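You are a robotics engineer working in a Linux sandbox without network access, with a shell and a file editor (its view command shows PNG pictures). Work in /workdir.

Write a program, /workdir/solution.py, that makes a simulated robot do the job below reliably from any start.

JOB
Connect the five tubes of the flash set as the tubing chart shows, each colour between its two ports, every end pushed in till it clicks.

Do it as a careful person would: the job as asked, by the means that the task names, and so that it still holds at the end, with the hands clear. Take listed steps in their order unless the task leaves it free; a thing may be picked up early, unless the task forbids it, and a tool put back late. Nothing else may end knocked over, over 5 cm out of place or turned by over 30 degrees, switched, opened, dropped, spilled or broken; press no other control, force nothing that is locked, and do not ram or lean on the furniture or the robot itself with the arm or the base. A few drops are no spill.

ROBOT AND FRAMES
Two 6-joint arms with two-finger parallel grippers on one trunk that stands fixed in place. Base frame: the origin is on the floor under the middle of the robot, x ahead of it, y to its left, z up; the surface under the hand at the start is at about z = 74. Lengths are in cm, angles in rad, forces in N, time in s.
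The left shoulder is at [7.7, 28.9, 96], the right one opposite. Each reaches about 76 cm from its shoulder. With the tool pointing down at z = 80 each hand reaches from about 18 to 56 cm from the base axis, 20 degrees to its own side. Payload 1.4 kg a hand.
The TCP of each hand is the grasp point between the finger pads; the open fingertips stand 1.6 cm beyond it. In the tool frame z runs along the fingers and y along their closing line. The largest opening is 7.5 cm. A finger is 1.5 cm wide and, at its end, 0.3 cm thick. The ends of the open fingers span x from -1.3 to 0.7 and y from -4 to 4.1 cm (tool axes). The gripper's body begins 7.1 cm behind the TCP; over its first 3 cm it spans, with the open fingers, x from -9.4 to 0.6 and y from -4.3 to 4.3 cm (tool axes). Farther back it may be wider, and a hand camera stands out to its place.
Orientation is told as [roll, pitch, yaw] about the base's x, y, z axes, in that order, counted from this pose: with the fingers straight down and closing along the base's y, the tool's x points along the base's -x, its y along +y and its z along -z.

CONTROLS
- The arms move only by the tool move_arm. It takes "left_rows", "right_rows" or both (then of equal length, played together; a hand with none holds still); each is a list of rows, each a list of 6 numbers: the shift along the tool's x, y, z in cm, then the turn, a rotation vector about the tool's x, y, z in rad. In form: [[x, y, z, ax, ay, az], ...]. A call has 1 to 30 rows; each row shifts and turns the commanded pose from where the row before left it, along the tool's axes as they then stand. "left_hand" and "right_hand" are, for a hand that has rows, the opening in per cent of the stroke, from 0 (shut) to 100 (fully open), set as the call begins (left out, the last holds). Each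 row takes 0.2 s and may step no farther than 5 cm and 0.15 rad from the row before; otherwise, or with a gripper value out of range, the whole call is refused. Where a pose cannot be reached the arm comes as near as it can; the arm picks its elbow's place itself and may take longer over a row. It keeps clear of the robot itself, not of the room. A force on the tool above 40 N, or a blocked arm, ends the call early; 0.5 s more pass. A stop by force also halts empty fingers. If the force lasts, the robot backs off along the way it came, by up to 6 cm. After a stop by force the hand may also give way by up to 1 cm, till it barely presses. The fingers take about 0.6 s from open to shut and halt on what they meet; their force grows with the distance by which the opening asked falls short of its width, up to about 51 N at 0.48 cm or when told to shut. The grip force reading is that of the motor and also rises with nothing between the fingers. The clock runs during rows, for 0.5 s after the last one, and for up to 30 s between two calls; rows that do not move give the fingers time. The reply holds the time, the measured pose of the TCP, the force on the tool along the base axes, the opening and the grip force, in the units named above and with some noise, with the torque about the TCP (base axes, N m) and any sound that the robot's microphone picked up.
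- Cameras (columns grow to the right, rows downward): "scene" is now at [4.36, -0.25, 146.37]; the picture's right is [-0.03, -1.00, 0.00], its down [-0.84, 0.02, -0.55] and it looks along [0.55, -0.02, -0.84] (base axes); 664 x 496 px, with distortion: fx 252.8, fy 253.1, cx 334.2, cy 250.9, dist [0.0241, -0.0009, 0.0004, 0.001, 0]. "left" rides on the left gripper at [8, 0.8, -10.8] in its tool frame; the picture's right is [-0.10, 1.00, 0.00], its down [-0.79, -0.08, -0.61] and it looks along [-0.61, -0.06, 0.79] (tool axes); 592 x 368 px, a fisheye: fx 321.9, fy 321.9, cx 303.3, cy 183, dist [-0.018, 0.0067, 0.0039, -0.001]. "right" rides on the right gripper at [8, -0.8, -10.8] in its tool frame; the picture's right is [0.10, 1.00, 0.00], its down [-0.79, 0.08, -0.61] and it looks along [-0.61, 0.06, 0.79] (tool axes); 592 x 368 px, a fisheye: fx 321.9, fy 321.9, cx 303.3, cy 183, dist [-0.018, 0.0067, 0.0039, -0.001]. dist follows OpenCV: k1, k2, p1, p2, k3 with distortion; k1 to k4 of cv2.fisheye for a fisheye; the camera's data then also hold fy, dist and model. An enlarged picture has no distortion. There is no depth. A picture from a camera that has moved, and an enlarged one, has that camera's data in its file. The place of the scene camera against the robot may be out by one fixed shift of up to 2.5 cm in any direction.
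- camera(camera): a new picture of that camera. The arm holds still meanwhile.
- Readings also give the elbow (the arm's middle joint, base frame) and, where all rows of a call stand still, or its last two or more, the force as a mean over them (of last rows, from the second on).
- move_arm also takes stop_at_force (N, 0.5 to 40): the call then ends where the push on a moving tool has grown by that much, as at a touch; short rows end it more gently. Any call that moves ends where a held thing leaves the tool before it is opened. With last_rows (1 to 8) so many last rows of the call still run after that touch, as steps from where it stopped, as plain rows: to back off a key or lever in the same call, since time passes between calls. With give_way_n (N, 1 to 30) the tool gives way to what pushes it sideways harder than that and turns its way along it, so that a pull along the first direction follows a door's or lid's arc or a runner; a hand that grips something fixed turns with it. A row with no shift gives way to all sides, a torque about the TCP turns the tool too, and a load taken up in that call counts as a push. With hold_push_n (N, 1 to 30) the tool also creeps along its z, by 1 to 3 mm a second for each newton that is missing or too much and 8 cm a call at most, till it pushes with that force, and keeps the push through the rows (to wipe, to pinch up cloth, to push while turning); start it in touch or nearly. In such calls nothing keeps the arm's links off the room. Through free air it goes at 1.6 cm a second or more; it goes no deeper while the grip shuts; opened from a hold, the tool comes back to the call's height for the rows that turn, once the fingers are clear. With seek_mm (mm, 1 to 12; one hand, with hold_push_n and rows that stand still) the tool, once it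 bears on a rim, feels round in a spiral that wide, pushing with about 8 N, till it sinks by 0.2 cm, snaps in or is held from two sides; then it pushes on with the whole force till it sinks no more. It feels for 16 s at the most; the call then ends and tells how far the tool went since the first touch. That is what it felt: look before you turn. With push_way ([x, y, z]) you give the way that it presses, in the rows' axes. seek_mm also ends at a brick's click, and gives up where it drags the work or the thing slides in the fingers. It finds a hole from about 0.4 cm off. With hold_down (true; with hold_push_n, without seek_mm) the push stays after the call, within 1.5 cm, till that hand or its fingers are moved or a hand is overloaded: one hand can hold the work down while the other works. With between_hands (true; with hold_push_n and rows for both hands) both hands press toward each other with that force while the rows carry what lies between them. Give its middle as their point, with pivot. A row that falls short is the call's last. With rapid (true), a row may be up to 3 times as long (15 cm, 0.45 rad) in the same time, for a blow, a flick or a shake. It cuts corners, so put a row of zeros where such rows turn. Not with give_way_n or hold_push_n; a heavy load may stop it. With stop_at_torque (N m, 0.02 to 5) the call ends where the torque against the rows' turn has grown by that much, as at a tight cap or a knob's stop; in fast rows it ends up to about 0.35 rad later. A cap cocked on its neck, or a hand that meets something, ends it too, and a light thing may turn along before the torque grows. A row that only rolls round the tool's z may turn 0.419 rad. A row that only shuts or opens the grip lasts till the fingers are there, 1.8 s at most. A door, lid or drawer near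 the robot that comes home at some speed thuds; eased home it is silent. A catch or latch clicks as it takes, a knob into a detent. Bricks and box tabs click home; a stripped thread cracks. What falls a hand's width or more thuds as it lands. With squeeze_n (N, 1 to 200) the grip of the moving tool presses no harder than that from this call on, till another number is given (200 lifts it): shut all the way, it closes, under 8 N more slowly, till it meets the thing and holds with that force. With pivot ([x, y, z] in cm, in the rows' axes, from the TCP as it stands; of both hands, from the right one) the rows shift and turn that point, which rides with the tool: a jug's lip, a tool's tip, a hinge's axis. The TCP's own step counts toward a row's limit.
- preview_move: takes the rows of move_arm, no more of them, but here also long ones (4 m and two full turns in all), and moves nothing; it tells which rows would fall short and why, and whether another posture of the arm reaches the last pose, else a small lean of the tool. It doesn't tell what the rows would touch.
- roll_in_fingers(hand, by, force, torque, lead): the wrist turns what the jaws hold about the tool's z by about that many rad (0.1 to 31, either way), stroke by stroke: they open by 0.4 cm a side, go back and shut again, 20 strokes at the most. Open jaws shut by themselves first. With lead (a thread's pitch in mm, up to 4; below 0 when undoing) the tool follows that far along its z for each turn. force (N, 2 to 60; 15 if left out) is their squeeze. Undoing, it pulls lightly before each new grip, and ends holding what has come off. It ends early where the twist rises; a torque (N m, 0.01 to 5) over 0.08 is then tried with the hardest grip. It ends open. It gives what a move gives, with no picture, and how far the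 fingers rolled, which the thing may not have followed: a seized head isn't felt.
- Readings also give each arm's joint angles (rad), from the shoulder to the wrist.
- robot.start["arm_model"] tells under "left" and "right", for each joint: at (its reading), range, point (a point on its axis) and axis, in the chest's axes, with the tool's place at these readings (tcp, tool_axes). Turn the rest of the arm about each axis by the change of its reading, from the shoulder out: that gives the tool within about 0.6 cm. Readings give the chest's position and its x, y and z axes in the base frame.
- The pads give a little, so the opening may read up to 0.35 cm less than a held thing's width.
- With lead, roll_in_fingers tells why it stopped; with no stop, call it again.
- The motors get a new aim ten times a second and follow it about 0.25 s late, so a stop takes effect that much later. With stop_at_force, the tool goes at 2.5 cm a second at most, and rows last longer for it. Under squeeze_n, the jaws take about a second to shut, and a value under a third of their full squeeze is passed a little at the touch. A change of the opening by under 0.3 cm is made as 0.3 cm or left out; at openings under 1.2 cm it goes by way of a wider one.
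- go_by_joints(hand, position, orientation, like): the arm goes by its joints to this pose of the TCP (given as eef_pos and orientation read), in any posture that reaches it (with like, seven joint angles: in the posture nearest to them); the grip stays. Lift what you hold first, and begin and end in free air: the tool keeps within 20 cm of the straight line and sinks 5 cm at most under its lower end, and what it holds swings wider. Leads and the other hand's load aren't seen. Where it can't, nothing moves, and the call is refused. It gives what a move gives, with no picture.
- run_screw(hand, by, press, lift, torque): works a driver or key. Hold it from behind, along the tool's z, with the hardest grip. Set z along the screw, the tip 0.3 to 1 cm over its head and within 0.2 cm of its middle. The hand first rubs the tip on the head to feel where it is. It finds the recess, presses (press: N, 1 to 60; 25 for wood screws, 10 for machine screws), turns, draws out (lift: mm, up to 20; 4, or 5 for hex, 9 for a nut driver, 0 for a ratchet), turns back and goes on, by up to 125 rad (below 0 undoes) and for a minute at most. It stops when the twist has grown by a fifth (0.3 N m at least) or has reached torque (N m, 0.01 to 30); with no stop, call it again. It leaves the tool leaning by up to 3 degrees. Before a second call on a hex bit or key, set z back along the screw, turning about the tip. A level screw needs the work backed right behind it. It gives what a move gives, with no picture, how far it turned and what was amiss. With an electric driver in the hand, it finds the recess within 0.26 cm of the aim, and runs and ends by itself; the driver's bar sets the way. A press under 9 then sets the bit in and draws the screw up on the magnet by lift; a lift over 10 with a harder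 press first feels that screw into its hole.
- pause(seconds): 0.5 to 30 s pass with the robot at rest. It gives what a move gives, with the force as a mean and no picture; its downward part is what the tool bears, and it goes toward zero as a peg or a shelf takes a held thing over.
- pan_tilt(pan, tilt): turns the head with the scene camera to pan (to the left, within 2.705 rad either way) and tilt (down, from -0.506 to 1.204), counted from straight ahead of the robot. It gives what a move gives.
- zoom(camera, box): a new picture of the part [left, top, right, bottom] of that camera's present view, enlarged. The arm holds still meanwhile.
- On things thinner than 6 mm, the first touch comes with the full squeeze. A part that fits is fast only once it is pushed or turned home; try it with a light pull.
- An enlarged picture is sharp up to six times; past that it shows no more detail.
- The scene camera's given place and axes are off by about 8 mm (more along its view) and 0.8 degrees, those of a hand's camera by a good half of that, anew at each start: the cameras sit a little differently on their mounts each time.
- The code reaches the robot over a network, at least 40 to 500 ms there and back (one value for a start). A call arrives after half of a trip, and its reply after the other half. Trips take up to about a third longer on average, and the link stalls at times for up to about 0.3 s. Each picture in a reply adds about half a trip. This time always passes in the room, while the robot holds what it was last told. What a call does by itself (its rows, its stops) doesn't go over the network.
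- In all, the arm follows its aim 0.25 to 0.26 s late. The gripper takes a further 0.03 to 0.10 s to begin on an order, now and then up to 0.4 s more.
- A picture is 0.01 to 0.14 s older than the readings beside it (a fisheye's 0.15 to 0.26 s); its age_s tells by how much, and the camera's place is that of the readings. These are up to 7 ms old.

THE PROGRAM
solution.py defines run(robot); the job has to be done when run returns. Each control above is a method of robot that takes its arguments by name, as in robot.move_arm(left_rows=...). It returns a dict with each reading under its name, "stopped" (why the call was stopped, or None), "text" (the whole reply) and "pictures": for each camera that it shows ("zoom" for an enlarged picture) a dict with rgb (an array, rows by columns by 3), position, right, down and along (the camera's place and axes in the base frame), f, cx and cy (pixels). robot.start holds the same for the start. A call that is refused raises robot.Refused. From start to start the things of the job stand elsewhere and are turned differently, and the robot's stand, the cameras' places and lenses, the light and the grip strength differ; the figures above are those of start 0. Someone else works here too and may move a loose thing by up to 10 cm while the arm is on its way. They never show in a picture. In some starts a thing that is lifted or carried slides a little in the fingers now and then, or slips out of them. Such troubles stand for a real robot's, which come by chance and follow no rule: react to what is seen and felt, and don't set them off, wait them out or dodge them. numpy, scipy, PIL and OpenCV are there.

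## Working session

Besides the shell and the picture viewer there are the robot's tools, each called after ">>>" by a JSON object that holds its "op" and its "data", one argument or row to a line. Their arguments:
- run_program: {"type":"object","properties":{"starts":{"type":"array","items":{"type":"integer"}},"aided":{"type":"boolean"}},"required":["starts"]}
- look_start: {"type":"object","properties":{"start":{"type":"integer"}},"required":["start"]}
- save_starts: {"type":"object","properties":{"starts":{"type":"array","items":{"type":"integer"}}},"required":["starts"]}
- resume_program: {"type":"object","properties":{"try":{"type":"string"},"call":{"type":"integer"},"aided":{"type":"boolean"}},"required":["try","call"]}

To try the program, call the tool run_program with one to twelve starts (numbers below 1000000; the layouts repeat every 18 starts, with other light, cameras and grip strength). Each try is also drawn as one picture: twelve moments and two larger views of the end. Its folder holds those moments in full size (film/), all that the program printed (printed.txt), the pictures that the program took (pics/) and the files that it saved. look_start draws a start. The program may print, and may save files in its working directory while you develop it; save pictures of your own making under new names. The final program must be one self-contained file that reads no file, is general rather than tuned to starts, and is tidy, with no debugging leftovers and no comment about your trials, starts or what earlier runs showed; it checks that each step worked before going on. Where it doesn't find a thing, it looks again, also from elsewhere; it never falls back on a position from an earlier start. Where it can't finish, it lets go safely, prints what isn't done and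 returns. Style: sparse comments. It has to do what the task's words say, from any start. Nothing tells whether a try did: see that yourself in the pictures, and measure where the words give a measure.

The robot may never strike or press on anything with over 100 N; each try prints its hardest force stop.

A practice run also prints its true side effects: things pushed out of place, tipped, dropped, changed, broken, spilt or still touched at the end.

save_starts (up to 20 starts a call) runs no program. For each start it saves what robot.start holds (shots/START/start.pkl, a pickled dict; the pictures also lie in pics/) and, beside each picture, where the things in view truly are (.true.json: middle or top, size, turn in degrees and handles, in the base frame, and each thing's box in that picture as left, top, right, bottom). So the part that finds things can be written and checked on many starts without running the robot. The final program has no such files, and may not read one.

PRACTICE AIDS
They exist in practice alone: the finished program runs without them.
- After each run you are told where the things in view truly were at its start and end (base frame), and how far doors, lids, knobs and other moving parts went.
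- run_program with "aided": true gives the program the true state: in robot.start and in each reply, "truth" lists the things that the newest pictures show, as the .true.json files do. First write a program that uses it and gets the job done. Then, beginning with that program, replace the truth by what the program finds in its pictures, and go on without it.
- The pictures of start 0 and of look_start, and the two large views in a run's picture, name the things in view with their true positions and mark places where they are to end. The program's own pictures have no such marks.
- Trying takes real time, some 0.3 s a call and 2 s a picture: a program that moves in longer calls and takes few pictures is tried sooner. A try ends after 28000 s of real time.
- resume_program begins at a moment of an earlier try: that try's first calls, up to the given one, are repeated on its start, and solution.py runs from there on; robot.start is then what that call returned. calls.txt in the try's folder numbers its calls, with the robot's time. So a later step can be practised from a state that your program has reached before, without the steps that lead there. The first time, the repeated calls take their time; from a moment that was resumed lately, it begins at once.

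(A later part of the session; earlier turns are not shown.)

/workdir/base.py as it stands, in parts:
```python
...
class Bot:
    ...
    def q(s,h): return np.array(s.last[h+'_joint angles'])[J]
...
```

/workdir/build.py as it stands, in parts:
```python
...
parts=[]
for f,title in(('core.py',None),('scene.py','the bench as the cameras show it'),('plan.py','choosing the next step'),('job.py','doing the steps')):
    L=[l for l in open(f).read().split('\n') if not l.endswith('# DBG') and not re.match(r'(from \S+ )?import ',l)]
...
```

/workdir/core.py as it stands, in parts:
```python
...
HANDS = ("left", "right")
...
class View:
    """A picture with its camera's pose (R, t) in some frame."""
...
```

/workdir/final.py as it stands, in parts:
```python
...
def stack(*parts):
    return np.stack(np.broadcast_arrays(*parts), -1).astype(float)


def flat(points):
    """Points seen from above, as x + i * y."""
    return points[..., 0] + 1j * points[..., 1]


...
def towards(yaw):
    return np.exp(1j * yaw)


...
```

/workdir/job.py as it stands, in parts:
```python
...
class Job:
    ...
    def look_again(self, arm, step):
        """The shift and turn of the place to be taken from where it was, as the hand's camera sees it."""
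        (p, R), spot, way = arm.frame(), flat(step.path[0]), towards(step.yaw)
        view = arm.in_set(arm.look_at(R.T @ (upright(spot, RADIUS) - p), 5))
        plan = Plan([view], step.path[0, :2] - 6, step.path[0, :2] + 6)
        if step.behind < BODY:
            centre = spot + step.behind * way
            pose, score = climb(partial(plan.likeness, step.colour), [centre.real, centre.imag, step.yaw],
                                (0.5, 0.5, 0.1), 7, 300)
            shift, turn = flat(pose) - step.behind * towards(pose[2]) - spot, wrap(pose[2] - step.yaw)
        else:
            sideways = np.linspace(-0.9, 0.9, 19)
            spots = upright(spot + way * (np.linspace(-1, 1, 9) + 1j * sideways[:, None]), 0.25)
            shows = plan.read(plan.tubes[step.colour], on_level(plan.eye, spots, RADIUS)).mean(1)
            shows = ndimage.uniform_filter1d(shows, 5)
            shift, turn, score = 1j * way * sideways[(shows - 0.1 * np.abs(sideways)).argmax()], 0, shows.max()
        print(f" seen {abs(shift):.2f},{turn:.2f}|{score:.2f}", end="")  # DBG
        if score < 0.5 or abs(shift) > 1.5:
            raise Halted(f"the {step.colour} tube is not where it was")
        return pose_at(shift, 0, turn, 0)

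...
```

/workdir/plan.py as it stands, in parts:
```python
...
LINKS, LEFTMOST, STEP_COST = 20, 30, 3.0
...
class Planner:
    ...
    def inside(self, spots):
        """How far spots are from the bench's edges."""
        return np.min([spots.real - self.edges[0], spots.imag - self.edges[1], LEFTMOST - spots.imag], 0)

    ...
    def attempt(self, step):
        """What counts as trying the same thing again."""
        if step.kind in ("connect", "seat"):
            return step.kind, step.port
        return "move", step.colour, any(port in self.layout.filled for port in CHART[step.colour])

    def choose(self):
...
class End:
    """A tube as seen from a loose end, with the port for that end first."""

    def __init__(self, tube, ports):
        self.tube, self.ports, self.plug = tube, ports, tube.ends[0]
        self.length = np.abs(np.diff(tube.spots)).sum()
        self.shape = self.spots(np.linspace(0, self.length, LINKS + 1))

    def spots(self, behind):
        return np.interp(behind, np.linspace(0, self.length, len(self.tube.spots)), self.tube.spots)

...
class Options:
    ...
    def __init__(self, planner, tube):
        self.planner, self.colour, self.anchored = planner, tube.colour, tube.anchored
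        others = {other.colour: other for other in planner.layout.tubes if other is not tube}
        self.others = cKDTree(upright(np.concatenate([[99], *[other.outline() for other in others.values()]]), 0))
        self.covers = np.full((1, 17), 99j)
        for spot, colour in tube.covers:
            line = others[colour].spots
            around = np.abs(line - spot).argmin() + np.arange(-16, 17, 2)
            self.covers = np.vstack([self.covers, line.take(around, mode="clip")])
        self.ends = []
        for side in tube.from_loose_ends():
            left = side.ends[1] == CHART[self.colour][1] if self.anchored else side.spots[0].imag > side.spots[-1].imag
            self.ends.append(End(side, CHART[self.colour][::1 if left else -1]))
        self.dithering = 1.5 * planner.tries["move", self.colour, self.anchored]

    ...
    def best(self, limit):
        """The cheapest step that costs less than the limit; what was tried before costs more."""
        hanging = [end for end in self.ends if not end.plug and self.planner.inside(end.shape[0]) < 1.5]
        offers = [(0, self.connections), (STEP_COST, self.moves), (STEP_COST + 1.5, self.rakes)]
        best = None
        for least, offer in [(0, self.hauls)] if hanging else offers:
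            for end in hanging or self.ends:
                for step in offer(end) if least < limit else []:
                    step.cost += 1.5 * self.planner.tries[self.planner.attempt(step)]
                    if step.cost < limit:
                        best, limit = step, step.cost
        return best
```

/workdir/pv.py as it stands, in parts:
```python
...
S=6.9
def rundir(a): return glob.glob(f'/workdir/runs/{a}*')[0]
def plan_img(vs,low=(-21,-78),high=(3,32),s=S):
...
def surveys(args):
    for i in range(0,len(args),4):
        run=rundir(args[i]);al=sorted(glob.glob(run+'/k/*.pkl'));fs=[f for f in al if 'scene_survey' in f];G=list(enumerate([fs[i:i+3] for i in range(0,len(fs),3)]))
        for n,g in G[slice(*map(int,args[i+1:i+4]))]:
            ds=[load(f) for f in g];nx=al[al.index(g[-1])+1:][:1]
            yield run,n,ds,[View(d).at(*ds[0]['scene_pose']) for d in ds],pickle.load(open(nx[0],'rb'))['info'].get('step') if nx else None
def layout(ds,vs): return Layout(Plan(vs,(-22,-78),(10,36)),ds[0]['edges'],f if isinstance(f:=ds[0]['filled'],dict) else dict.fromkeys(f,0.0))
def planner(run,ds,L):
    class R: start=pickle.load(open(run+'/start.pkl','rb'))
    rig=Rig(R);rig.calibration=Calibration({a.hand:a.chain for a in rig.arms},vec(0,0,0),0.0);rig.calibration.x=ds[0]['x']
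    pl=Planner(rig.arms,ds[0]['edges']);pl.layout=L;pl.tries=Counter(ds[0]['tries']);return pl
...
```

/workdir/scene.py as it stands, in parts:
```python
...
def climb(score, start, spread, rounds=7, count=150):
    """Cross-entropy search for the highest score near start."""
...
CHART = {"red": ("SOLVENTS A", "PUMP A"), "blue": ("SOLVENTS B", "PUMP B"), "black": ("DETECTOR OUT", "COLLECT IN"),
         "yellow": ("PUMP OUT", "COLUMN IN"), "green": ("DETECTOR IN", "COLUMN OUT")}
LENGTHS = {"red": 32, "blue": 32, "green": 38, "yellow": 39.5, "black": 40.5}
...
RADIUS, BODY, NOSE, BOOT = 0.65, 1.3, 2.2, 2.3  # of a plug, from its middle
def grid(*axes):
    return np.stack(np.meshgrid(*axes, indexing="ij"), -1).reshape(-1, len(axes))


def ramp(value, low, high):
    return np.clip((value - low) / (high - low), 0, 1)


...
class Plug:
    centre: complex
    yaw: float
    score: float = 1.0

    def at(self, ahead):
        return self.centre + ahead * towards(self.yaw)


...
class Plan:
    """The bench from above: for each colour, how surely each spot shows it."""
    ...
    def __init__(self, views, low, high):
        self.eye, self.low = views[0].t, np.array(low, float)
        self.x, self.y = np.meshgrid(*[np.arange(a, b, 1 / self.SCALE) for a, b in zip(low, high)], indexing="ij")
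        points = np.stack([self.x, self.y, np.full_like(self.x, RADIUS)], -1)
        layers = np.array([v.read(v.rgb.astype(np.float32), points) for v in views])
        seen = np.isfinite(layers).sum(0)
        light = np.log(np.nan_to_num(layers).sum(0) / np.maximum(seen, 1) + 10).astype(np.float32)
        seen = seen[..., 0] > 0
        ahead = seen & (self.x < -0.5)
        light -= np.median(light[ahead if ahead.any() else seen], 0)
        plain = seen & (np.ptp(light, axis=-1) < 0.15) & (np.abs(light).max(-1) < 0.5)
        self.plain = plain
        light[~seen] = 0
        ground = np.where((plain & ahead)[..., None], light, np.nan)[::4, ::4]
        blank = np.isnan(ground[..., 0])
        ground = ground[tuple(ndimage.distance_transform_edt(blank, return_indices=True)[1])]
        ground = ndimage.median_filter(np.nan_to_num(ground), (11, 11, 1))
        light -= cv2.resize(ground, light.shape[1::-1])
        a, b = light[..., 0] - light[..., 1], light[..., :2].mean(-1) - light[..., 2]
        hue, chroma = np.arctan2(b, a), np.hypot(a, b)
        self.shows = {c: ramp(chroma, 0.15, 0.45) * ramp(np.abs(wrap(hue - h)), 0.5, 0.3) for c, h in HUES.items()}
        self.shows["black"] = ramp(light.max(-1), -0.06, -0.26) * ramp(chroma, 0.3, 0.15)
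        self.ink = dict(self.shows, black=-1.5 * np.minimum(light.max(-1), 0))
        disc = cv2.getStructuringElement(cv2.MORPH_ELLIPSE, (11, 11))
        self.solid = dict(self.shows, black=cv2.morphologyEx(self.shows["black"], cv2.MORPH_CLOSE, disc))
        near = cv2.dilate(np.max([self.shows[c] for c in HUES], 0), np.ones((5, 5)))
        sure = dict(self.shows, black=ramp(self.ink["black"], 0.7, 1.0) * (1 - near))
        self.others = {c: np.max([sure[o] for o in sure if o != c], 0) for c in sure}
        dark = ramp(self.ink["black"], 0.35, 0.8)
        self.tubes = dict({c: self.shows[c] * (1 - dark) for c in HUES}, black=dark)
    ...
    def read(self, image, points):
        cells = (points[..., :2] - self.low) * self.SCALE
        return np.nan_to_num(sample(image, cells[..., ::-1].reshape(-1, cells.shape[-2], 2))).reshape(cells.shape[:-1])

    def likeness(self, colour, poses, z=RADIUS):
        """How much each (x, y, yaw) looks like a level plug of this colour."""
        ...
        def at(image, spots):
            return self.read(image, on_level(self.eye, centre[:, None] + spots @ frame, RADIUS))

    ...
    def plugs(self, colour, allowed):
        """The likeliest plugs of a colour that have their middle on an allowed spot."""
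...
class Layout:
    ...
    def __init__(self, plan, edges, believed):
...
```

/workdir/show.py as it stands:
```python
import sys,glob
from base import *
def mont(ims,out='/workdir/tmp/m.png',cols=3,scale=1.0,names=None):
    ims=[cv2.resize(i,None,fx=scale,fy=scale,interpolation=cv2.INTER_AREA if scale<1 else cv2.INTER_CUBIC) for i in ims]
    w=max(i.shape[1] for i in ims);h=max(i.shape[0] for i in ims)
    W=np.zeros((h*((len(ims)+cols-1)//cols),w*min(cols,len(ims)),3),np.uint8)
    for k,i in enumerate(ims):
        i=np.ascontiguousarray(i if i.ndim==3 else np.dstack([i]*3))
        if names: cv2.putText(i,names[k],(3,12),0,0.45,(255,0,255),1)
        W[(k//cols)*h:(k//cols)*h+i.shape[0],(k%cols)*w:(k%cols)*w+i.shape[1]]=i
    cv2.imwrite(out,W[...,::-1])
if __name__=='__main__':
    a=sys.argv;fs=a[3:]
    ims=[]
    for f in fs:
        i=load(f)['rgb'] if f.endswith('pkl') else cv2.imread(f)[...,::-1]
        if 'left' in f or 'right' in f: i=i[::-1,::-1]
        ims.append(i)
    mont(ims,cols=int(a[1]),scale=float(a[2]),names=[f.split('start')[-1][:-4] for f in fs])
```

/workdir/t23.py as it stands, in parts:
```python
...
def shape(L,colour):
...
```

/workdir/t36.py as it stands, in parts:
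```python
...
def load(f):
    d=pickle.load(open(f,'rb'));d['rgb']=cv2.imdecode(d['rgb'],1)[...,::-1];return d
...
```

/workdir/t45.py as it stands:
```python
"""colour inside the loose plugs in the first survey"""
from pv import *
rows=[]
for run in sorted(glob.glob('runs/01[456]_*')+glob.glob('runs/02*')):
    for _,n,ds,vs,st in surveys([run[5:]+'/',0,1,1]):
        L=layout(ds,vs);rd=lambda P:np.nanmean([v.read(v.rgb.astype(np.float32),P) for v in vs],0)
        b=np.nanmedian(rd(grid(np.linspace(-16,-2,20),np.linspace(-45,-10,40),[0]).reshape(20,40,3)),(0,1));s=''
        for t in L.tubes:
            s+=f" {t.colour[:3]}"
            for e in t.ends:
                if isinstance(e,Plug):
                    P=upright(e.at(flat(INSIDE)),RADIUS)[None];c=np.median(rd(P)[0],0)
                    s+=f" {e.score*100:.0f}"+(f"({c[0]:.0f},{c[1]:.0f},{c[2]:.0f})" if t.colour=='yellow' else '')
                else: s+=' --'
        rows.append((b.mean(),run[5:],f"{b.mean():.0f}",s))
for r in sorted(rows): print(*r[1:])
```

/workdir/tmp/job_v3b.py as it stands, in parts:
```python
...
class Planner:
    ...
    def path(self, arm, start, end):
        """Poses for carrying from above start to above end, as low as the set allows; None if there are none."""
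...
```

```bash
cd /workdir && python t45.py 2>&1 | tail -5; sed -i 's#run\[5:\]+./.,0,1,1#run[5:],0,1,1#' t45.py; sed -i "s#def rundir(a): return glob.glob(f'/workdir/runs/{a}\*')\[0\]#def rundir(a): return sorted(glob.glob(f'/workdir/runs/{a}*'))[0]#" pv.py; python t45.py 2>&1 | grep -v Warn | grep start
```

```text
021_start31 94  red 95 95 blu 97 96 bla 91 91 yel 88(183,143,42) 88(210,170,51) gre 95 95
014_start12 99  red 94 93 blu 96 88 bla 94 76 yel 92(193,153,44) 79(201,169,66) gre 97 96
021_start33 108  red 96 96 blu 97 96 bla 91 88 yel 90(213,179,60) 89(182,142,32) gre 97 96
020_start25 112  red 94 93 blu 97 96 bla 89 87 yel 91(235,189,59) 81(201,156,31) gre 97 96
014_start10 113  red 96 95 blu 96 92 bla 92 90 yel 93(241,200,59) 84(231,187,62) gre 96 95
021_start27 116  red 95 94 blu 95 95 bla 92 90 yel 93(236,207,89) 92(235,196,63) gre 97 96
020_start22 117  red 96 95 blu 96 96 bla 91 89 yel 94(222,192,77) 91(207,167,46) gre 97 96
021_start29 121  red 95 89 blu 97 96 bla 93 90 yel 88(250,206,68) 88(219,174,43) gre 97 96
015_start15 122  red 96 96 blu 97 96 bla 91 88 yel 93(242,203,67) 91(204,161,34) gre 97 97
020_start20 122  red 96 95 blu 97 96 bla 89 73 yel 77(245,219,82) 76(238,204,81) gre 97 96
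020_start35 124  red 96 96 blu 97 97 bla 93 84 yel 90(211,172,42) 87(246,212,76) gre 97 97
020_start18 126  red 94 93 blu 97 97 bla 90 89 yel 95(251,212,64) 87(212,169,29) gre 96 95
015_start13 126  red 95 95 blu 97 96 bla 92 92 yel 91(249,213,84) 83(221,176,48) gre 96 95
021_start34 127  red 96 94 blu 96 95 bla 80 65 yel 93(235,210,84) 91(217,181,66) gre 97 96
020_start26 131  red 96 95 blu 97 95 bla 91 89 yel 88(226,175,35) 84(253,217,87) gre 97 95
021_start30 131  red 94 92 blu 96 89 bla 94 76 yel 92(236,204,71) 76(243,222,104) gre 97 96
016_start6 132  red 97 95 blu 97 96 bla 91 90 yel 90(253,222,75) 90(225,177,35) gre 97 97
021_start32 132  red 96 95 blu 96 96 bla 88 72 yel 89(232,182,47) 75(253,225,91) gre 97 97
021_start53 133  red 97 96 blu 97 97 bla 92 82 yel 91(216,174,42) 86(236,215,104) gre 97 97
014_start11 134  red 93 86 blu 97 96 bla 91 86 yel 84(243,223,106) 83(229,186,72) gre 97 97
021_start24 135  red 97 95 blu 97 97 bla 89 89 yel 91(253,224,83) 90(233,175,31) gre 97 97
016_start17 136  red 96 95 blu 97 97 bla 92 83 yel 89(252,218,66) 81(253,230,99) gre 97 96
016_start1 137  red 95 94 blu 97 97 bla 91 87 yel 89(240,212,78) 84(241,230,114) gre 96 93
021_start40 138  red 96 96 blu 97 96 bla 92 88 yel 94(247,224,92) 92(248,229,104) gre 97 95
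015_start16 139  red 96 95 blu 96 96 bla 82 66 yel 92(253,229,91) 92(239,203,63) gre 97 96
016_start14 139  red 96 95 blu 96 95 bla 86 70 yel 90(231,191,50) 75(254,234,111) gre 97 97
020_start23 140  red 95 87 blu 97 96 bla 92 92 yel 88(236,199,53) 86(252,227,99) gre 95 94
021_start28 142  red 96 95 blu 96 93 bla 92 89 yel 94(254,237,103) 87(253,218,85) gre 97 96
014_start9 156  red 95 94 blu 96 95 bla 93 91 yel 93(254,226,65) 82(254,254,100) gre 97 96
020_start21 158  red 94 86 blu 97 96 bla 90 90 yel 94(253,251,116) 85(251,223,76) gre 97 96
021_start19 175  red 96 95 blu 97 97 bla 92 90 yel 87(242,243,148) -- gre 95 88
```

```bash
cd /workdir && cat > t46.py <<'E'
"""bench colour and sharpness in saved starts"""
import glob,pickle,sys
from core import *
from scene import grid
rows=[]
for f in glob.glob('shots/*/start.pkl'):
    st=pickle.load(open(f,'rb'));v=View(st['pictures']['scene'])
    c=v.read(v.rgb.astype(np.float32),grid(np.linspace(37,47,10),np.linspace(-15,15,30),[74]).reshape(10,30,3)).reshape(-1,3)
    c=c[np.isfinite(c).all(1)];c=c[c.mean(1)>60];c=np.median(c,0)
    h=[st['pictures'][k]['rgb'].astype(float) for k in HANDS]
    rows.append((c.mean(),f.split('/')[1],c.round(),round(np.log(c[0]/c[2]),2),[int(np.percentile(a.mean(2),75)) for a in h]))
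rows.sort()
n=int(sys.argv[1])
for r in rows[:n]+rows[-n:]: print(*r[1:])
print('cast',[(r[1],r[3]) for r in sorted(rows,key=lambda r:r[3])[:4]+sorted(rows,key=lambda r:r[3])[-4:]])
for k in (0,1): print('hand',k,[(r[1],r[4][k]) for r in sorted(rows,key=lambda r:r[4][k])[:4]+sorted(rows,key=lambda r:r[4][k])[-4:]])
print(len(rows),np.percentile([r[0] for r in rows],[5,25,50,75,95]))
E
python t46.py 6
```

```text
12 [85. 82. 78.] 0.08 [132, 117]
15 [90. 89. 84.] 0.07 [158, 138]
2 [95. 91. 83.] 0.13 [146, 108]
112 [97. 95. 89.] 0.09 [168, 134]
102 [103.  99.  93.] 0.11 [136, 140]
0 [111. 100.  90.] 0.2 [156, 151]
109 [138. 140. 127.] 0.09 [127, 106]
118 [145. 139. 131.] 0.11 [158, 142]
111 [150. 141. 127.] 0.16 [137, 160]
103 [143. 144. 145.] -0.02 [143, 129]
9 [158. 148. 131.] 0.19 [193, 189]
17 [149. 150. 150.] -0.0 [171, 141]
cast [('105', np.float32(-0.03)), ('103', np.float32(-0.02)), ('110', np.float32(-0.01)), ('113', np.float32(-0.0)), ('108', np.float32(0.17)), ('114', np.float32(0.18)), ('9', np.float32(0.19)), ('0', np.float32(0.2))]
hand 0 [('109', 127), ('12', 132), ('6', 132), ('108', 134), ('7', 184), ('9', 193), ('106', 200), ('113', 201)]
hand 1 [('109', 106), ('2', 108), ('5', 114), ('12', 117), ('113', 173), ('7', 178), ('9', 189), ('106', 194)]
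38 [ 89.20487289 102.91080666 114.22875977 124.63855171 144.19679871]
```

>>> {"op": "save_starts", "data": {
  "starts": [120,121,122,123,124,125,126,127,128,129,130,131,132,133,134,135,136,137,138,139]
}}

```text
shots/120: start.pkl, pics/000_scene.true.json, pics/000_right.true.json, pics/000_left.true.json
shots/121: start.pkl, pics/000_scene.true.json, pics/000_right.true.json, pics/000_left.true.json
shots/122: start.pkl, pics/000_scene.true.json, pics/000_right.true.json, pics/000_left.true.json
shots/123: start.pkl, pics/000_scene.true.json, pics/000_right.true.json, pics/000_left.true.json
shots/124: start.pkl, pics/000_scene.true.json, pics/000_right.true.json, pics/000_left.true.json
shots/125: start.pkl, pics/000_scene.true.json, pics/000_right.true.json, pics/000_left.true.json
shots/126: start.pkl, pics/000_scene.true.json, pics/000_right.true.json, pics/000_left.true.json
shots/127: start.pkl, pics/000_scene.true.json, pics/000_right.true.json, pics/000_left.true.json
shots/128: start.pkl, pics/000_scene.true.json, pics/000_right.true.json, pics/000_left.true.json
shots/129: start.pkl, pics/000_scene.true.json, pics/000_right.true.json, pics/000_left.true.json
shots/130: start.pkl, pics/000_scene.true.json, pics/000_right.true.json, pics/000_left.true.json
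shots/131: start.pkl, pics/000_scene.true.json, pics/000_right.true.json, pics/000_left.true.json
shots/132: start.pkl, pics/000_scene.true.json, pics/000_right.true.json, pics/000_left.true.json
shots/133: start.pkl, pics/000_scene.true.json, pics/000_right.true.json, pics/000_left.true.json
shots/134: start.pkl, pics/000_scene.true.json, pics/000_right.true.json, pics/000_left.true.json
shots/135: start.pkl, pics/000_scene.true.json, pics/000_right.true.json, pics/000_left.true.json
shots/136: start.pkl, pics/000_scene.true.json, pics/000_right.true.json, pics/000_left.true.json
shots/137: start.pkl, pics/000_scene.true.json, pics/000_right.true.json, pics/000_left.true.json
shots/138: start.pkl, pics/000_scene.true.json, pics/000_right.true.json, pics/000_left.true.json
shots/139: start.pkl, pics/000_scene.true.json, pics/000_right.true.json, pics/000_left.true.json
```

>>> {"op": "save_starts", "data": {
  "starts": [140,141,142,143,144,145,146,147,148,149,150,151,152,153,154,155,156,157,158,159]
}}

```text
shots/140: start.pkl, pics/000_scene.true.json, pics/000_right.true.json, pics/000_left.true.json
shots/141: start.pkl, pics/000_scene.true.json, pics/000_right.true.json, pics/000_left.true.json
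shots/142: start.pkl, pics/000_scene.true.json, pics/000_right.true.json, pics/000_left.true.json
shots/143: start.pkl, pics/000_scene.true.json, pics/000_right.true.json, pics/000_left.true.json
shots/144: start.pkl, pics/000_scene.true.json, pics/000_right.true.json, pics/000_left.true.json
shots/145: start.pkl, pics/000_scene.true.json, pics/000_right.true.json, pics/000_left.true.json
shots/146: start.pkl, pics/000_scene.true.json, pics/000_right.true.json, pics/000_left.true.json
shots/147: start.pkl, pics/000_scene.true.json, pics/000_right.true.json, pics/000_left.true.json
shots/148: start.pkl, pics/000_scene.true.json, pics/000_right.true.json, pics/000_left.true.json
shots/149: start.pkl, pics/000_scene.true.json, pics/000_right.true.json, pics/000_left.true.json
shots/150: start.pkl, pics/000_scene.true.json, pics/000_right.true.json, pics/000_left.true.json
shots/151: start.pkl, pics/000_scene.true.json, pics/000_right.true.json, pics/000_left.true.json
shots/152: start.pkl, pics/000_scene.true.json, pics/000_right.true.json, pics/000_left.true.json
shots/153: start.pkl, pics/000_scene.true.json, pics/000_right.true.json, pics/000_left.true.json
shots/154: start.pkl, pics/000_scene.true.json, pics/000_right.true.json, pics/000_left.true.json
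shots/155: start.pkl, pics/000_scene.true.json, pics/000_right.true.json, pics/000_left.true.json
shots/156: start.pkl, pics/000_scene.true.json, pics/000_right.true.json, pics/000_left.true.json
shots/157: start.pkl, pics/000_scene.true.json, pics/000_right.true.json, pics/000_left.true.json
shots/158: start.pkl, pics/000_scene.true.json, pics/000_right.true.json, pics/000_left.true.json
shots/159: start.pkl, pics/000_scene.true.json, pics/000_right.true.json, pics/000_left.true.json
```

>>> {"op": "save_starts", "data": {
  "starts": [160,161,162,163,164,165,166,167,168,169,170,171,172,173,174,175,176,177,178,179]
}}

```text
shots/160: start.pkl, pics/000_scene.true.json, pics/000_right.true.json, pics/000_left.true.json
shots/161: start.pkl, pics/000_scene.true.json, pics/000_right.true.json, pics/000_left.true.json
shots/162: start.pkl, pics/000_scene.true.json, pics/000_right.true.json, pics/000_left.true.json
shots/163: start.pkl, pics/000_scene.true.json, pics/000_right.true.json, pics/000_left.true.json
shots/164: start.pkl, pics/000_scene.true.json, pics/000_right.true.json, pics/000_left.true.json
shots/165: start.pkl, pics/000_scene.true.json, pics/000_right.true.json, pics/000_left.true.json
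shots/166: start.pkl, pics/000_scene.true.json, pics/000_right.true.json, pics/000_left.true.json
shots/167: start.pkl, pics/000_scene.true.json, pics/000_right.true.json, pics/000_left.true.json
shots/168: start.pkl, pics/000_scene.true.json, pics/000_right.true.json, pics/000_left.true.json
shots/169: start.pkl, pics/000_scene.true.json, pics/000_right.true.json, pics/000_left.true.json
shots/170: start.pkl, pics/000_scene.true.json, pics/000_right.true.json, pics/000_left.true.json
shots/171: start.pkl, pics/000_scene.true.json, pics/000_right.true.json, pics/000_left.true.json
shots/172: start.pkl, pics/000_scene.true.json, pics/000_right.true.json, pics/000_left.true.json
shots/173: start.pkl, pics/000_scene.true.json, pics/000_right.true.json, pics/000_left.true.json
shots/174: start.pkl, pics/000_scene.true.json, pics/000_right.true.json, pics/000_left.true.json
shots/175: start.pkl, pics/000_scene.true.json, pics/000_right.true.json, pics/000_left.true.json
shots/176: start.pkl, pics/000_scene.true.json, pics/000_right.true.json, pics/000_left.true.json
shots/177: start.pkl, pics/000_scene.true.json, pics/000_right.true.json, pics/000_left.true.json
shots/178: start.pkl, pics/000_scene.true.json, pics/000_right.true.json, pics/000_left.true.json
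shots/179: start.pkl, pics/000_scene.true.json, pics/000_right.true.json, pics/000_left.true.json
```

```bash
cd /workdir && python t46.py 8
```

```text
12 [85. 82. 78.] 0.08 [132, 117]
15 [90. 89. 84.] 0.07 [158, 138]
178 [94. 89. 82.] 0.14 [172, 149]
2 [95. 91. 83.] 0.13 [146, 108]
159 [94. 97. 91.] 0.02 [143, 129]
112 [97. 95. 89.] 0.09 [168, 134]
169 [97. 97. 93.] 0.05 [146, 172]
165 [103.  97.  88.] 0.15 [161, 150]
9 [158. 148. 131.] 0.19 [193, 189]
146 [159. 148. 135.] 0.16 [173, 154]
161 [155. 149. 139.] 0.11 [169, 149]
142 [166. 150. 132.] 0.22 [164, 146]
17 [149. 150. 150.] -0.0 [171, 141]
139 [156. 156. 149.] 0.05 [157, 156]
172 [165. 157. 142.] 0.15 [205, 184]
136 [163. 157. 151.] 0.08 [182, 177]
cast [('128', np.float32(-0.15)), ('105', np.float32(-0.03)), ('163', np.float32(-0.03)), ('148', np.float32(-0.02)), ('121', np.float32(0.21)), ('160', np.float32(0.22)), ('142', np.float32(0.22)), ('144', np.float32(0.25))]
hand 0 [('144', 127), ('109', 127), ('154', 128), ('153', 129), ('172', 205), ('122', 209), ('151', 212), ('141', 225)]
hand 1 [('109', 106), ('2', 108), ('170', 110), ('149', 112), ('106', 194), ('141', 204), ('147', 205), ('168', 206)]
98 [ 93.95882416 106.84216309 118.51806641 134.45894623 147.90896072]
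```

```bash
cd /workdir && grep -n "bleached\|guessed" scene.py plan.py job.py; python - <<'E'
def sub(f,*pairs):
    s=open(f).read()
    for a,b in pairs:
        assert s.count(a)==1,(f,a,s.count(a)); s=s.replace(a,b)
    open(f,'w').write(s)
sub('scene.py',
('''        light = np.log(np.nan_to_num(layers).sum(0) / np.maximum(seen, 1) + 10).astype(np.float32)
        seen = seen[..., 0] > 0
''','''        rgb = (np.nan_to_num(layers).sum(0) / np.maximum(seen, 1)).astype(np.float32)
        light, seen = np.log(rgb + 10), seen[..., 0] > 0
'''),
('''        plain = seen & (np.ptp(light, axis=-1) < 0.15) & (np.abs(light).max(-1) < 0.5)
        self.plain = plain
        light[~seen] = 0
        ground = np.where((plain & ahead)''','''        self.plain = seen & (np.ptp(light, axis=-1) < 0.15) & (np.abs(light).max(-1) < 0.5)
        light[~seen] = 0
        ground = np.where((self.plain & ahead)'''),
('''        self.shows["black"] = ramp(light.max(-1)''','''        bleached = ramp(rgb[..., :2].min(-1), 220, 234) * ramp(light[..., :2].mean(-1), 0.06, 0.14) * (self.x < 3)
        self.shows["yellow"] = np.maximum(self.shows["yellow"], bleached)
        self.shows["black"] = ramp(light.max(-1)'''))
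E
cat > t47.py <<'E'
"""plug scores under more or less light: t47.py RUN first last step gains"""
from pv import *
for run,n,ds,vs,st in surveys(sys.argv[1:5]):
    for g in map(float,sys.argv[5:]):
        ws=[v.at(v.R,v.t) for v in vs]
        for w in ws: w.rgb=np.minimum(w.rgb*g,244).astype(np.uint8) if g!=1 else w.rgb
        L=layout(ds,ws)
        print(n,g,*[t.colour[:3]+''.join(f" {e.score*100:.0f}@{e.centre.real:.1f},{e.centre.imag:.1f}" if isinstance(e,Plug) else ' --' if e is None else f" [{L.filled[e]:.2f}]" for e in t.ends) for t in L.tubes])
E
python t47.py 021_start19 0 30 7 1 1.1 1.2
```

```text
0 1.0 red 96@-10.9,-22.0 95@-5.4,9.5 blu 97@-11.4,-35.4 97@-12.8,-67.2 bla 92@-6.9,-14.4 90@-3.0,-54.6 yel 95@-2.0,-21.8 94@-6.6,-60.9 gre 95@-5.3,0.4 88@-0.9,-37.2
0 1.1 red 96@-10.9,-22.0 95@-5.4,9.5 blu 97@-11.4,-35.4 97@-12.8,-67.2 bla 92@-6.9,-14.4 91@-3.0,-54.6 yel 95@-2.0,-21.8 94@-6.6,-60.9 gre 94@-5.3,0.4 87@-0.9,-37.2
0 1.2 red 94@-5.4,9.4 94@-10.9,-22.0 blu 97@-11.4,-35.4 97@-12.8,-67.2 bla 92@-6.9,-14.4 91@-3.0,-54.6 yel 95@-1.9,-21.8 93@-6.6,-60.9 gre 90@-5.3,0.4 79@-0.9,-37.2
7 1.0 red [0.00] [0.01] blu [0.07] [0.00] bla [0.01] 89@-7.7,-26.6 yel 95@-2.0,-21.8 90@-6.6,-60.9 gre 87@-0.9,-37.2 83@-5.3,0.4
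7 1.1 red [0.00] [0.01] blu [0.07] [0.00] bla [0.01] 90@-7.7,-26.6 yel 95@-2.0,-21.8 90@-6.6,-60.9 gre 84@-0.9,-37.2 83@-5.3,0.4
7 1.2 red [0.00] [0.01] blu [0.07] [0.00] bla [0.01] 90@-7.7,-26.6 yel 95@-1.9,-21.8 90@-6.6,-60.9 gre 82@-5.3,0.4 78@-0.9,-37.2
14 1.0 red [0.02] [0.01] blu [0.07] [0.05] bla [0.02] [0.02] yel 96@-12.8,-58.8 95@-5.0,-23.2 gre [0.08] [0.01]
14 1.1 red [0.02] [0.01] blu [0.07] [0.06] bla [0.02] [0.02] yel 96@-12.8,-58.8 95@-5.0,-23.2 gre [0.08] [0.01]
14 1.2 red [0.01] [0.01] blu [0.07] [0.05] bla [0.02] [0.02] yel 96@-12.8,-58.8 94@-5.0,-23.2 gre [0.08] [0.01]
21 1.0 red [0.00] [0.01] blu [0.07] [0.06] bla [0.02] [0.02] yel [0.00] 95@-4.2,-19.2 gre [0.09] [0.03]
21 1.1 red [0.00] [0.01] blu [0.07] [0.06] bla [0.02] [0.02] yel [0.00] 94@-4.2,-19.2 gre [0.09] [0.03]
21 1.2 red [0.00] [0.01] blu [0.07] [0.06] bla [0.02] [0.02] yel [0.00] 92@-4.2,-19.2 gre [0.09] [0.03]
28 1.0 red [0.04] [0.01] blu [0.07] [0.06] bla [0.02] [0.02] yel [0.01] 96@-4.8,-24.1 gre [0.09] [0.03]
28 1.1 red [0.02] [0.01] blu [0.07] [0.06] bla [0.02] [0.02] yel [0.01] 95@-4.8,-24.1 gre [0.09] [0.03]
28 1.2 red [0.02] [0.01] blu [0.07] [0.06] bla [0.02] [0.02] yel [0.01] 92@-4.7,-24.1 gre [0.09] [0.03]
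```

```bash
cd /workdir && python - <<'E'
def sub(f,*pairs):
    s=open(f).read()
    for a,b in pairs:
        assert s.count(a)==1,(f,a,s.count(a)); s=s.replace(a,b)
    open(f,'w').write(s)
sub('plan.py',
('''    yaw: float
    path: np.ndarray
''','''    yaw: float
    path: np.ndarray
    guessed: bool = False  # the plug has not been seen yet
'''),
('''    def __init__(self, tube, ports):
        self.tube, self.ports, self.plug = tube, ports, tube.ends[0]
        self.length = np.abs(np.diff(tube.spots)).sum()
        self.shape = self.spots(np.linspace(0, self.length, LINKS + 1))
''','''    def __init__(self, tube, ports, at_edge):
        self.tube, self.ports, self.plug = tube, ports, tube.ends[0]
        self.length = np.abs(np.diff(tube.spots)).sum()
        self.shape = self.spots(np.linspace(0, self.length, LINKS + 1))
        self.hanging = not self.plug and at_edge
        self.guessed = not self.plug and not at_edge and self.length > LENGTHS[tube.colour] - 4
        if self.guessed:
            self.plug = Plug(self.shape[0], np.angle(self.shape[0] - self.shape[1]), 0)
'''),
('''End(side, CHART[self.colour][::1 if left else -1]))''','''End(side, CHART[self.colour][::1 if left else -1], planner.inside(side.spots[0]) < 1.5))'''),
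('''        hanging = [end for end in self.ends if not end.plug and self.planner.inside(end.shape[0]) < 1.5]
''','''        hanging = [end for end in self.ends if end.hanging]
'''),
('''                    step.cost += 1.5 * self.planner.tries[self.planner.attempt(step)]
''','''                    step.guessed = end.guessed and step.behind < BODY
                    step.cost += 1.5 * self.planner.tries[self.planner.attempt(step)] + 2 * step.guessed
'''))
sub('job.py',
('''            centre = spot + step.behind * way
            pose, score = climb(partial(plan.likeness, step.colour), [centre.real, centre.imag, step.yaw],
                                (0.5, 0.5, 0.1), 7, 300)
''','''            plug = Plug(spot + step.behind * way, step.yaw)
            if step.guessed:
                plug = (plan.plugs(step.colour, np.abs(plan.x + 1j * plan.y - spot) < 4) or [plug])[0]
            pose, score = climb(partial(plan.likeness, step.colour), [plug.centre.real, plug.centre.imag, plug.yaw],
                                (0.5, 0.5, 0.1), 7, 300)
'''),
('''        if score < 0.5 or abs(shift) > 1.5:
''','''        if score < 0.5 + 0.2 * step.guessed or abs(shift) > 1.5 + 2.5 * step.guessed or abs(turn) > 0.8:
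'''))
E
cat > t48.py <<'E'
"""guessed plugs on recorded pictures, with the bleached rule switched off for the head camera"""
import scene as scn
from pv import *
from job import Job
run=rundir('021_start19');al=sorted(glob.glob(run+'/k/*.pkl'))
for _,n,ds,vs,st in surveys(['021_start19',15,26,1]):
    true=[e for t in layout(ds,vs).tubes if t.colour=='yellow' for e in t.ends if isinstance(e,Plug)][0]
    keep=scn.Plan.plugs;scn.Plan.plugs=lambda *a:[]
    L=layout(ds,vs);scn.Plan.plugs=keep
    b=planner(run,ds,L).choose()
    f=[f for f in al if 'look_again' in f and load(f)['read']['time_s']>ds[0]['read']['time_s']][0] if st['behind']<6 else None
    txt=''
    if f and b.guessed:
        d=load(f);(p,R),m=d['frame'],d['mount'];v=View(d).at(R@m[0],p+R@m[1])
        pl=Plan([v],b.path[0,:2]-6,b.path[0,:2]+6);txt=pl.plugs('yellow',np.abs(pl.x+1j*pl.y-flat(b.path[0]))<4)[:1]
        txt=[(np.round(q.centre,1),round(q.yaw,2),round(q.score,2)) for q in txt]
    print(' |',n,b.kind,b.behind,b.guessed,b.path[0,[0,1,3]].round(1),'true',np.round(true.centre,1),round(true.yaw,2),txt)
E
python t48.py 2>&1 | sed 's/np\.[a-z0-9]*//g'; python t47.py 021_start31 0 16 7 1 0.75
```

```text
 yel:conn 5.3-30 | 15 connect 0.3 True [ -6.5 -22.6   0.5] true (-4.3-21.9j) 0.42 
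 yel:conn 5.3-30 | 16 connect 0.3 True [ -8.4 -23.6   0.8] true (-6.3-22.4j) 0.63 []
 yel:conn 5.3-30 | 17 connect 0.3 True [ -6.2 -22.1   0.8] true (-4.1-20.9j) 0.65 [((-4.3-20.7j), (0.72), (0.93))]
 yel:conn 5.3-30 | 18 connect 0.3 True [ -3.9 -21.7   0.8] true (-2.4-20.2j) 0.81 [((-2.6-20.3j), (0.83), (0.95))]
 yel:conn 5.3-30 | 19 connect 0.3 True [ -7.5 -21.7   0.8] true (-5.7-20j) 0.79 [((-5.7-20j), (0.81), (0.97))]
 yel:conn 5.3-30 | 20 connect 0.3 True [ -7.8 -22.9   0.8] true (-5.7-21.5j) 0.69 [((-6.8-23j), (0.92), (0.59))]
 yel:conn 5.3-30 | 21 connect 0.3 True [ -5.8 -20.6   0.8] true (-4.2-19.2j) 0.75 
 yel:conn 5.3-30 | 22 connect 0.3 True [ -9.4 -22.7   0.9] true (-7.3-21.2j) 0.75 
 yel:conn 5.3-30 | 23 connect 0.3 True [ -8.9 -22.3   0.8] true (-7-20.7j) 0.76 [((-8.1-21.5j), (0.81), (0.68))]
 yel:conn 5.3-30 | 24 connect 0.3 True [ -7.6 -22.3   0.9] true (-5.7-20.7j) 0.8 [((-7.1-22.3j), (0.82), (0.56))]
 yel:conn 5.3-30 | 25 connect 0.3 True [ -6.8 -23.4   0.7] true (-4.8-22j) 0.64 
0 1.0 red 95@-4.2,12.2 95@-9.7,-19.3 blu 97@-4.3,-37.9 96@-3.3,-69.8 bla 91@-5.0,-13.7 91@-6.9,-54.1 yel 88@-1.5,-62.8 88@-3.5,-23.4 gre 95@-9.2,-25.4 95@-0.0,11.1
0 0.75 red 95@-4.2,12.2 95@-9.7,-19.3 blu 97@-4.3,-37.9 96@-3.3,-69.8 bla 90@-6.9,-54.2 89@-5.0,-13.7 yel 89@-1.5,-62.8 89@-3.5,-23.4 gre 95@-9.2,-25.4 95@-0.0,11.2
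7 1.0 red [0.00] [0.00] blu [0.00] [0.00] bla 91@-7.1,-53.0 88@-5.1,-13.8 yel 89@-1.5,-62.8 87@-3.5,-23.4 gre 95@-0.0,11.1 95@-8.8,-25.4
7 0.75 red [0.00] [0.00] blu [0.00] [0.00] bla 90@-7.1,-53.0 87@-5.1,-13.8 yel 90@-1.5,-62.8 88@-3.5,-23.4 gre 95@-8.8,-25.4 95@-0.0,11.2
14 1.0 red [0.00] [0.00] blu [0.00] [0.00] bla [0.05] [0.04] yel [0.01] [0.00] gre 97@-8.6,-30.9 96@-13.0,6.5
14 0.75 red [0.00] [0.00] blu [0.00] [0.00] bla [0.04] [0.03] yel [0.01] [0.00] gre 97@-8.5,-30.9 96@-13.0,6.5
```

```bash
cd /workdir && for s in 27 28 30 33 29; do echo == $s; grep -B1 -A1 -E "rim|HALTED|seat" runs/021_start$s/log.txt | grep -E "^\[|HALTED|out 0" | cut -c1-260; done; cat runs/021*/log.txt | grep -o "more [-0-9.]*" | awk '{print $2}' | sort -n | awk '{a[NR]=$1} END{print "more:",a[1],a[int(NR/4)],a[int(NR/2)],a[int(3*NR/4)],a[int(NR*0.95)],a[NR]}'
```

```text
== 27
[273] l move blue b0.8 [-14.9 -41.3  -1.3] [-10.7 -15.1  -2.5   4.5] seen 0.39,-0.01|0.93 down [ 0.04 -0.01  0.68] F6
  HALTED the tube slipped out 
[364] l connect blue b0.0 [-10.2  -7.8   1. ] SOLVENTS B seen 0.08,-0.03|0.97 down [-0.04  0.06  0.37] F7 held p0|0.50 rim [0.07 0.17 0.3 ] held p0|0.51 rim [0.01 0.11 0.2 ] held p0|0.50 rim [0.01 0.09 0.16] held p0|0.49 rim [0.03 0.12 0.24] held p1|0.50 rim [
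  HALTED the blue plug did not click into SOLVENTS B 
[914] l connect blue b0.3 [-14.8   4.5   1.2] SOLVENTS B seen 0.26,0.03|0.97 down [-0.02  0.16  0.39] F8 held p-1|0.48 rim [0.11 0.18 0.34] held p1|0.51 more 0.11 push 6:1.27 snap
[1479] r connect yellow b0.0 [-15.1 -55.4  -1.5] COLUMN IN seen 0.17,-0.00|0.97 down [ 0.02 -0.05  0.43] F10 held p-1|0.53 push 9:1.32
  HALTED the yellow plug did not click into COLUMN IN 
== 28
[87] l connect red b0.3 [-10.2 -21.8  -1.6] PUMP A seen 0.16,-0.02|0.97 down [-0.08 -0.05  0.12] F7 held p0|0.47 rim [0.12 0.23 0.33] held p0|0.48 rim [0.22 0.29 0.41] held p-2|0.47 rim [0.03 0.11 0.21] held p-2|0.47 more 0.06 push 6:1.41 snap
== 30
[600] r connect black b0.3 [-12.1 -51.   -1.2] COLLECT IN seen 0.11,0.01|0.85 down [-0.   -0.03  0.33] F5 held p2|0.43 rim [0.02 0.1  0.24] held p2|0.39 rim [0.04 0.18 0.23] held p2|0.39 more 0.02 push 8:1.48 snap
[788] l connect red b0.3 [-7.8  4.4  1.5] SOLVENTS A seen 0.33,-0.01|0.97 down [-0.06  0.01  0.17] F4 held p-1|0.47 rim [-0.03  0.03  0.17] held p-1|0.48 more 0.05 push 7:1.19 snap
[865] l connect red b0.3 [-13.3 -24.4  -1.4] PUMP A seen 0.20,-0.04|0.97 down [-0.07 -0.11  0.26] F10 held p0|0.47 rim [-0.05  0.06  0.15] held p0|0.47 more 0.13 push 7:1.28 snap
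== 33
[200] r move black b0.8 [ -3.9 -49.6  -1.5] [ -9.7 -62.9  -1.7   4.5] seen 1.24,0.16|0.69
  HALTED there is no room for the hand 
[220] r move black b0.3 [ -3.9 -50.1  -1.5] [-13.2 -63.9  -1.8   4.5] seen 1.02,0.17|0.65
  HALTED there is no room for the hand 
== 29
[741] r move black b4.3 [ -7.8 -19.4   1.5] [-11.  -19.7   1.5   1.8] seen 0.00,0.00|0.85 down [0.09 0.03 0.59] F7 gap 0.0
  HALTED the fingers did not close on the black tube 
(PUMP B out 0.12) bla:move 18.0--4
(PUMP B out 0.12)
[1010] l seat blue b0.3 [ -1.7 -18.3   0. ] PUMP B push 5:0.43
more: -0.04 0.02 0.03 0.07 0.16 0.20
```

```bash
cd /workdir && cat > t49.py <<'E'
"""look_again pictures with low scores"""
from pv import *
ims=[];names=[];S=30
for f in sorted(glob.glob('runs/02*/k/*look_again*')):
    d=pickle.load(open(f,'rb'));st=d['info']['step']
    if st['behind']>=BODY or st['colour']!='black': continue
    d=load(f);(p,R),m=d['frame'],d['mount'];v=View(d).at(R@m[0],p+R@m[1]);c=st['path'][0]
    pl=Plan([v],c[:2]-6,c[:2]+6);cen=flat(c)+st['behind']*towards(st['yaw'])
    pose,score=climb(partial(pl.likeness,'black'),[cen.real,cen.imag,st['yaw']],(0.5,0.5,0.1),7,300)
    if score>0.75: continue
    x,y=np.meshgrid(c[0]+np.arange(4,-4,-1/S),c[1]+np.arange(4,-4,-1/S),indexing='ij');P=stack(x,y,RADIUS)
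    im=np.nan_to_num(v.read(v.rgb.astype(np.float32),P));im=np.clip(255*(im/255)**0.6,0,255).astype(np.uint8)
    ink=np.clip(pl.read(pl.ink['black'],P)*120,0,255).astype(np.uint8)
    q=lambda z:np.c_[(c[1]+4-z.imag)*S,(c[0]+4-z.real)*S].round().astype(np.int32)
    box=np.array([1.3+.7j,1.3-.7j,-1.3-.7j,-1.3+.7j])
    cv2.polylines(im,[q(cen+box*towards(st['yaw']))],True,(0,255,0),1);cv2.polylines(im,[q(flat(pose)+box*towards(pose[2]))],True,(255,0,0),1)
    ims+=[im,ink];names+=[f"{f[9:17]} {score:.2f}",'']
mont(ims,cols=6,names=names);print(len(ims)//2)
E
python t49.py
```

```text
12
```

View /workdir/tmp/m.png

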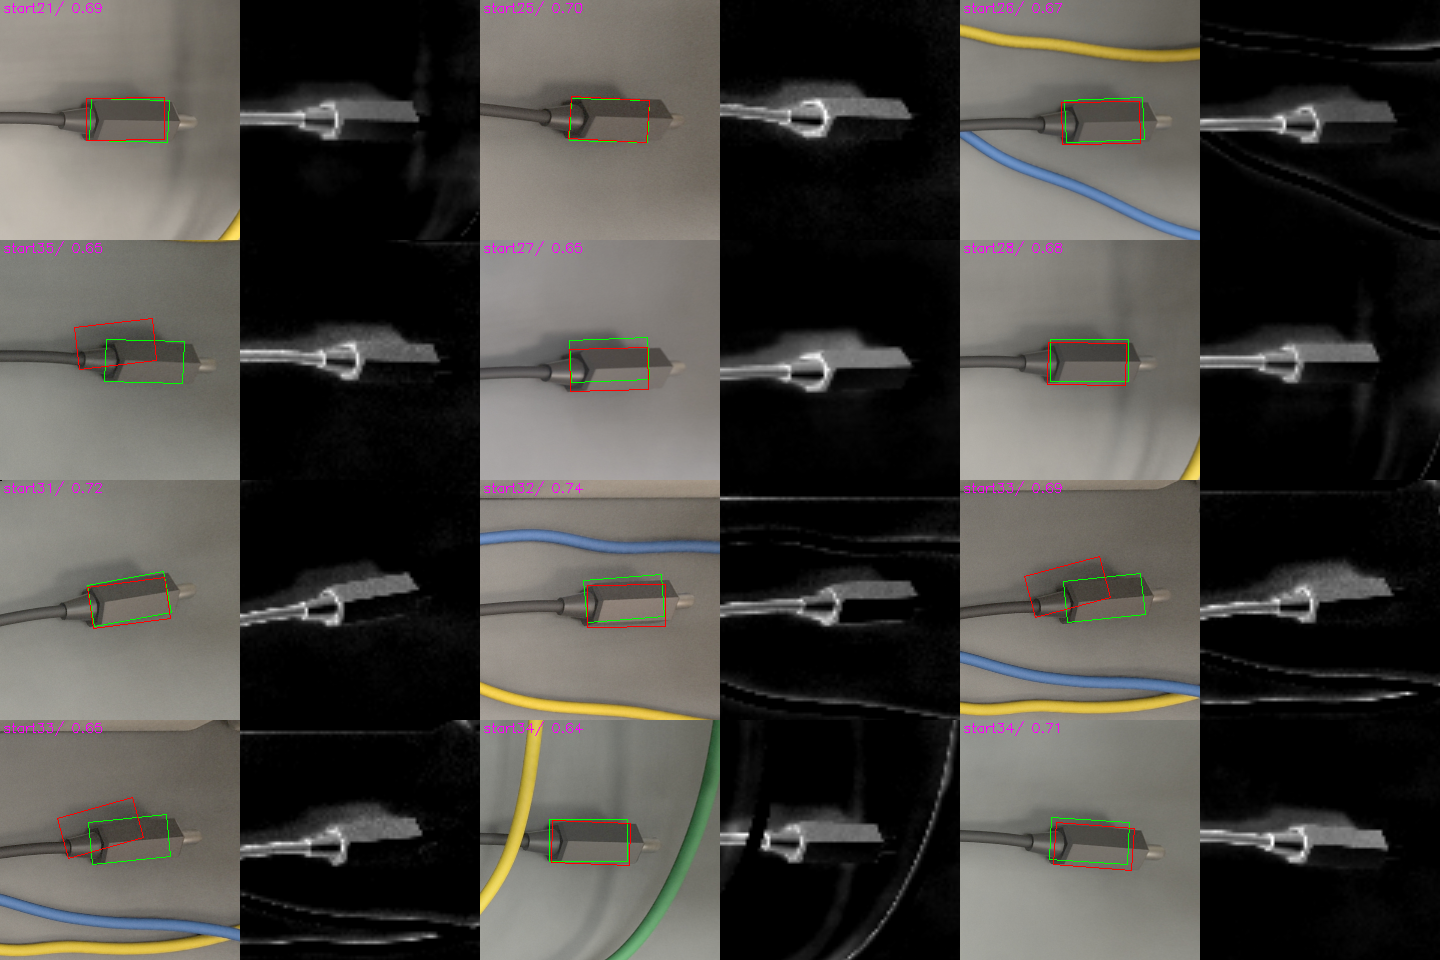

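```bash
cd /workdir && cat > t50.py <<'E'
from pv import *
R_=[]
for f in sorted(glob.glob('runs/02*/k/*look_again*')):
    d=pickle.load(open(f,'rb'));st=d['info']['step']
    if st['behind']>=BODY: continue
    d=load(f);(p,R),m=d['frame'],d['mount'];v=View(d).at(R@m[0],p+R@m[1]);c=st['path'][0]
    pl=Plan([v],c[:2]-6,c[:2]+6);cen=flat(c)+st['behind']*towards(st['yaw']);out=[]
    for k in(0,0.15):
        pose,score=climb(lambda P:pl.likeness(st['colour'],P)-k*np.abs(flat(P)-cen)**2,[cen.real,cen.imag,st['yaw']],(0.5,0.5,0.1),7,300)
        out.append((flat(pose)-cen,score))
    R_.append((abs(out[0][0]-out[1][0]),f[9:24],st['colour'],out))
for r in sorted(R_,key=lambda r:-r[0])[:12]: print(f"{r[0]:.2f}",r[1],r[2],*[f"{abs(a):.2f}|{s:.2f}" for a,s in r[3]])
print(len(R_),np.percentile([r[0] for r in R_],[50,90]),'lowest',np.sort([r[3][1][1] for r in R_])[:8])
E
python t50.py
cat > t51.py <<'E'
"""depths at the first three leans of every push"""
import glob,pickle
from lg import *
E
sed -n 1,20p lg.py
```

```text
1.19 start35/k/0193_ black 1.11|0.65 0.08|0.63
1.09 start33/k/0109_ black 1.28|0.69 0.19|0.58
0.93 start33/k/0116_ black 1.04|0.65 0.11|0.60
0.14 start25/k/0462_ yellow 0.50|0.93 0.36|0.90
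0.12 start20/k/0432_ black 0.25|0.77 0.19|0.77
0.11 start20/k/0362_ black 0.49|0.86 0.38|0.83
0.10 start24/k/0113_ blue 0.35|0.93 0.26|0.91
0.10 start19/k/0112_ blue 0.44|0.92 0.35|0.90
0.09 start53/k/0399_ yellow 0.33|0.93 0.28|0.91
0.08 start27/k/0661_ yellow 0.37|0.94 0.30|0.92
0.08 start26/k/0347_ blue 0.49|0.97 0.43|0.94
0.08 start25/k/0279_ red 0.53|0.97 0.45|0.94
324 [0.01515783 0.05435594] lowest [0.58018711 0.59583138 0.62816417 0.63895883 0.64596995 0.66124193
 0.6788744  0.69261597]
import sys,pickle,glob
from job import *
np.set_printoptions(precision=2,suppress=True,linewidth=220)
def calls(run):
    f=open(f'{run}/calls.pkl','rb');out=[]
    while True:
        try: out.append(pickle.load(f))
        except Exception: return out
def rundir(a): return glob.glob(f'/workdir/runs/{a}*')[0]
if __name__=='__main__':
    run=rundir(sys.argv[1]);C=calls(run);t0,t1=float(sys.argv[2]),float(sys.argv[3]);h=sys.argv[4]
    st=pickle.load(open(run+'/start.pkl','rb'));cal=Calibration({k:Chain(st,k) for k in HANDS},vec(0,0,0),0)
    for c in C:
        r=c['read']
        if t0<=r['time_s']<=t1:
            cal.x=c['x'];R=Rotation.from_euler('xyz',r[h+'_orientation']).as_matrix()@DOWN;q=np.array(r[h+'_joint angles'])[JOINTS]
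            p,Rt=cal.true_pose(h,np.array(r[h+'_eef_pos']),R,q);aim=c['aims'][HANDS.index(h)]
            e=Rotation.from_matrix(Rt@DOWN).as_euler('yxz')
            print(c['n'],r['time_s'],'/'.join(c['fn'][:2]),'tip',p+Rt@TIP,'ytl',vec(e[2],-e[0],e[1]),'lag',aim[0]-r[h+'_eef_pos'],round(np.linalg.norm(rotvec(aim[1]@R.T)),2),'q',q,'F',r[h+'_contact_force'],r[h+'_finger_gap'],r.get('heard',''),(r['stopped'] or '')[:70])
```

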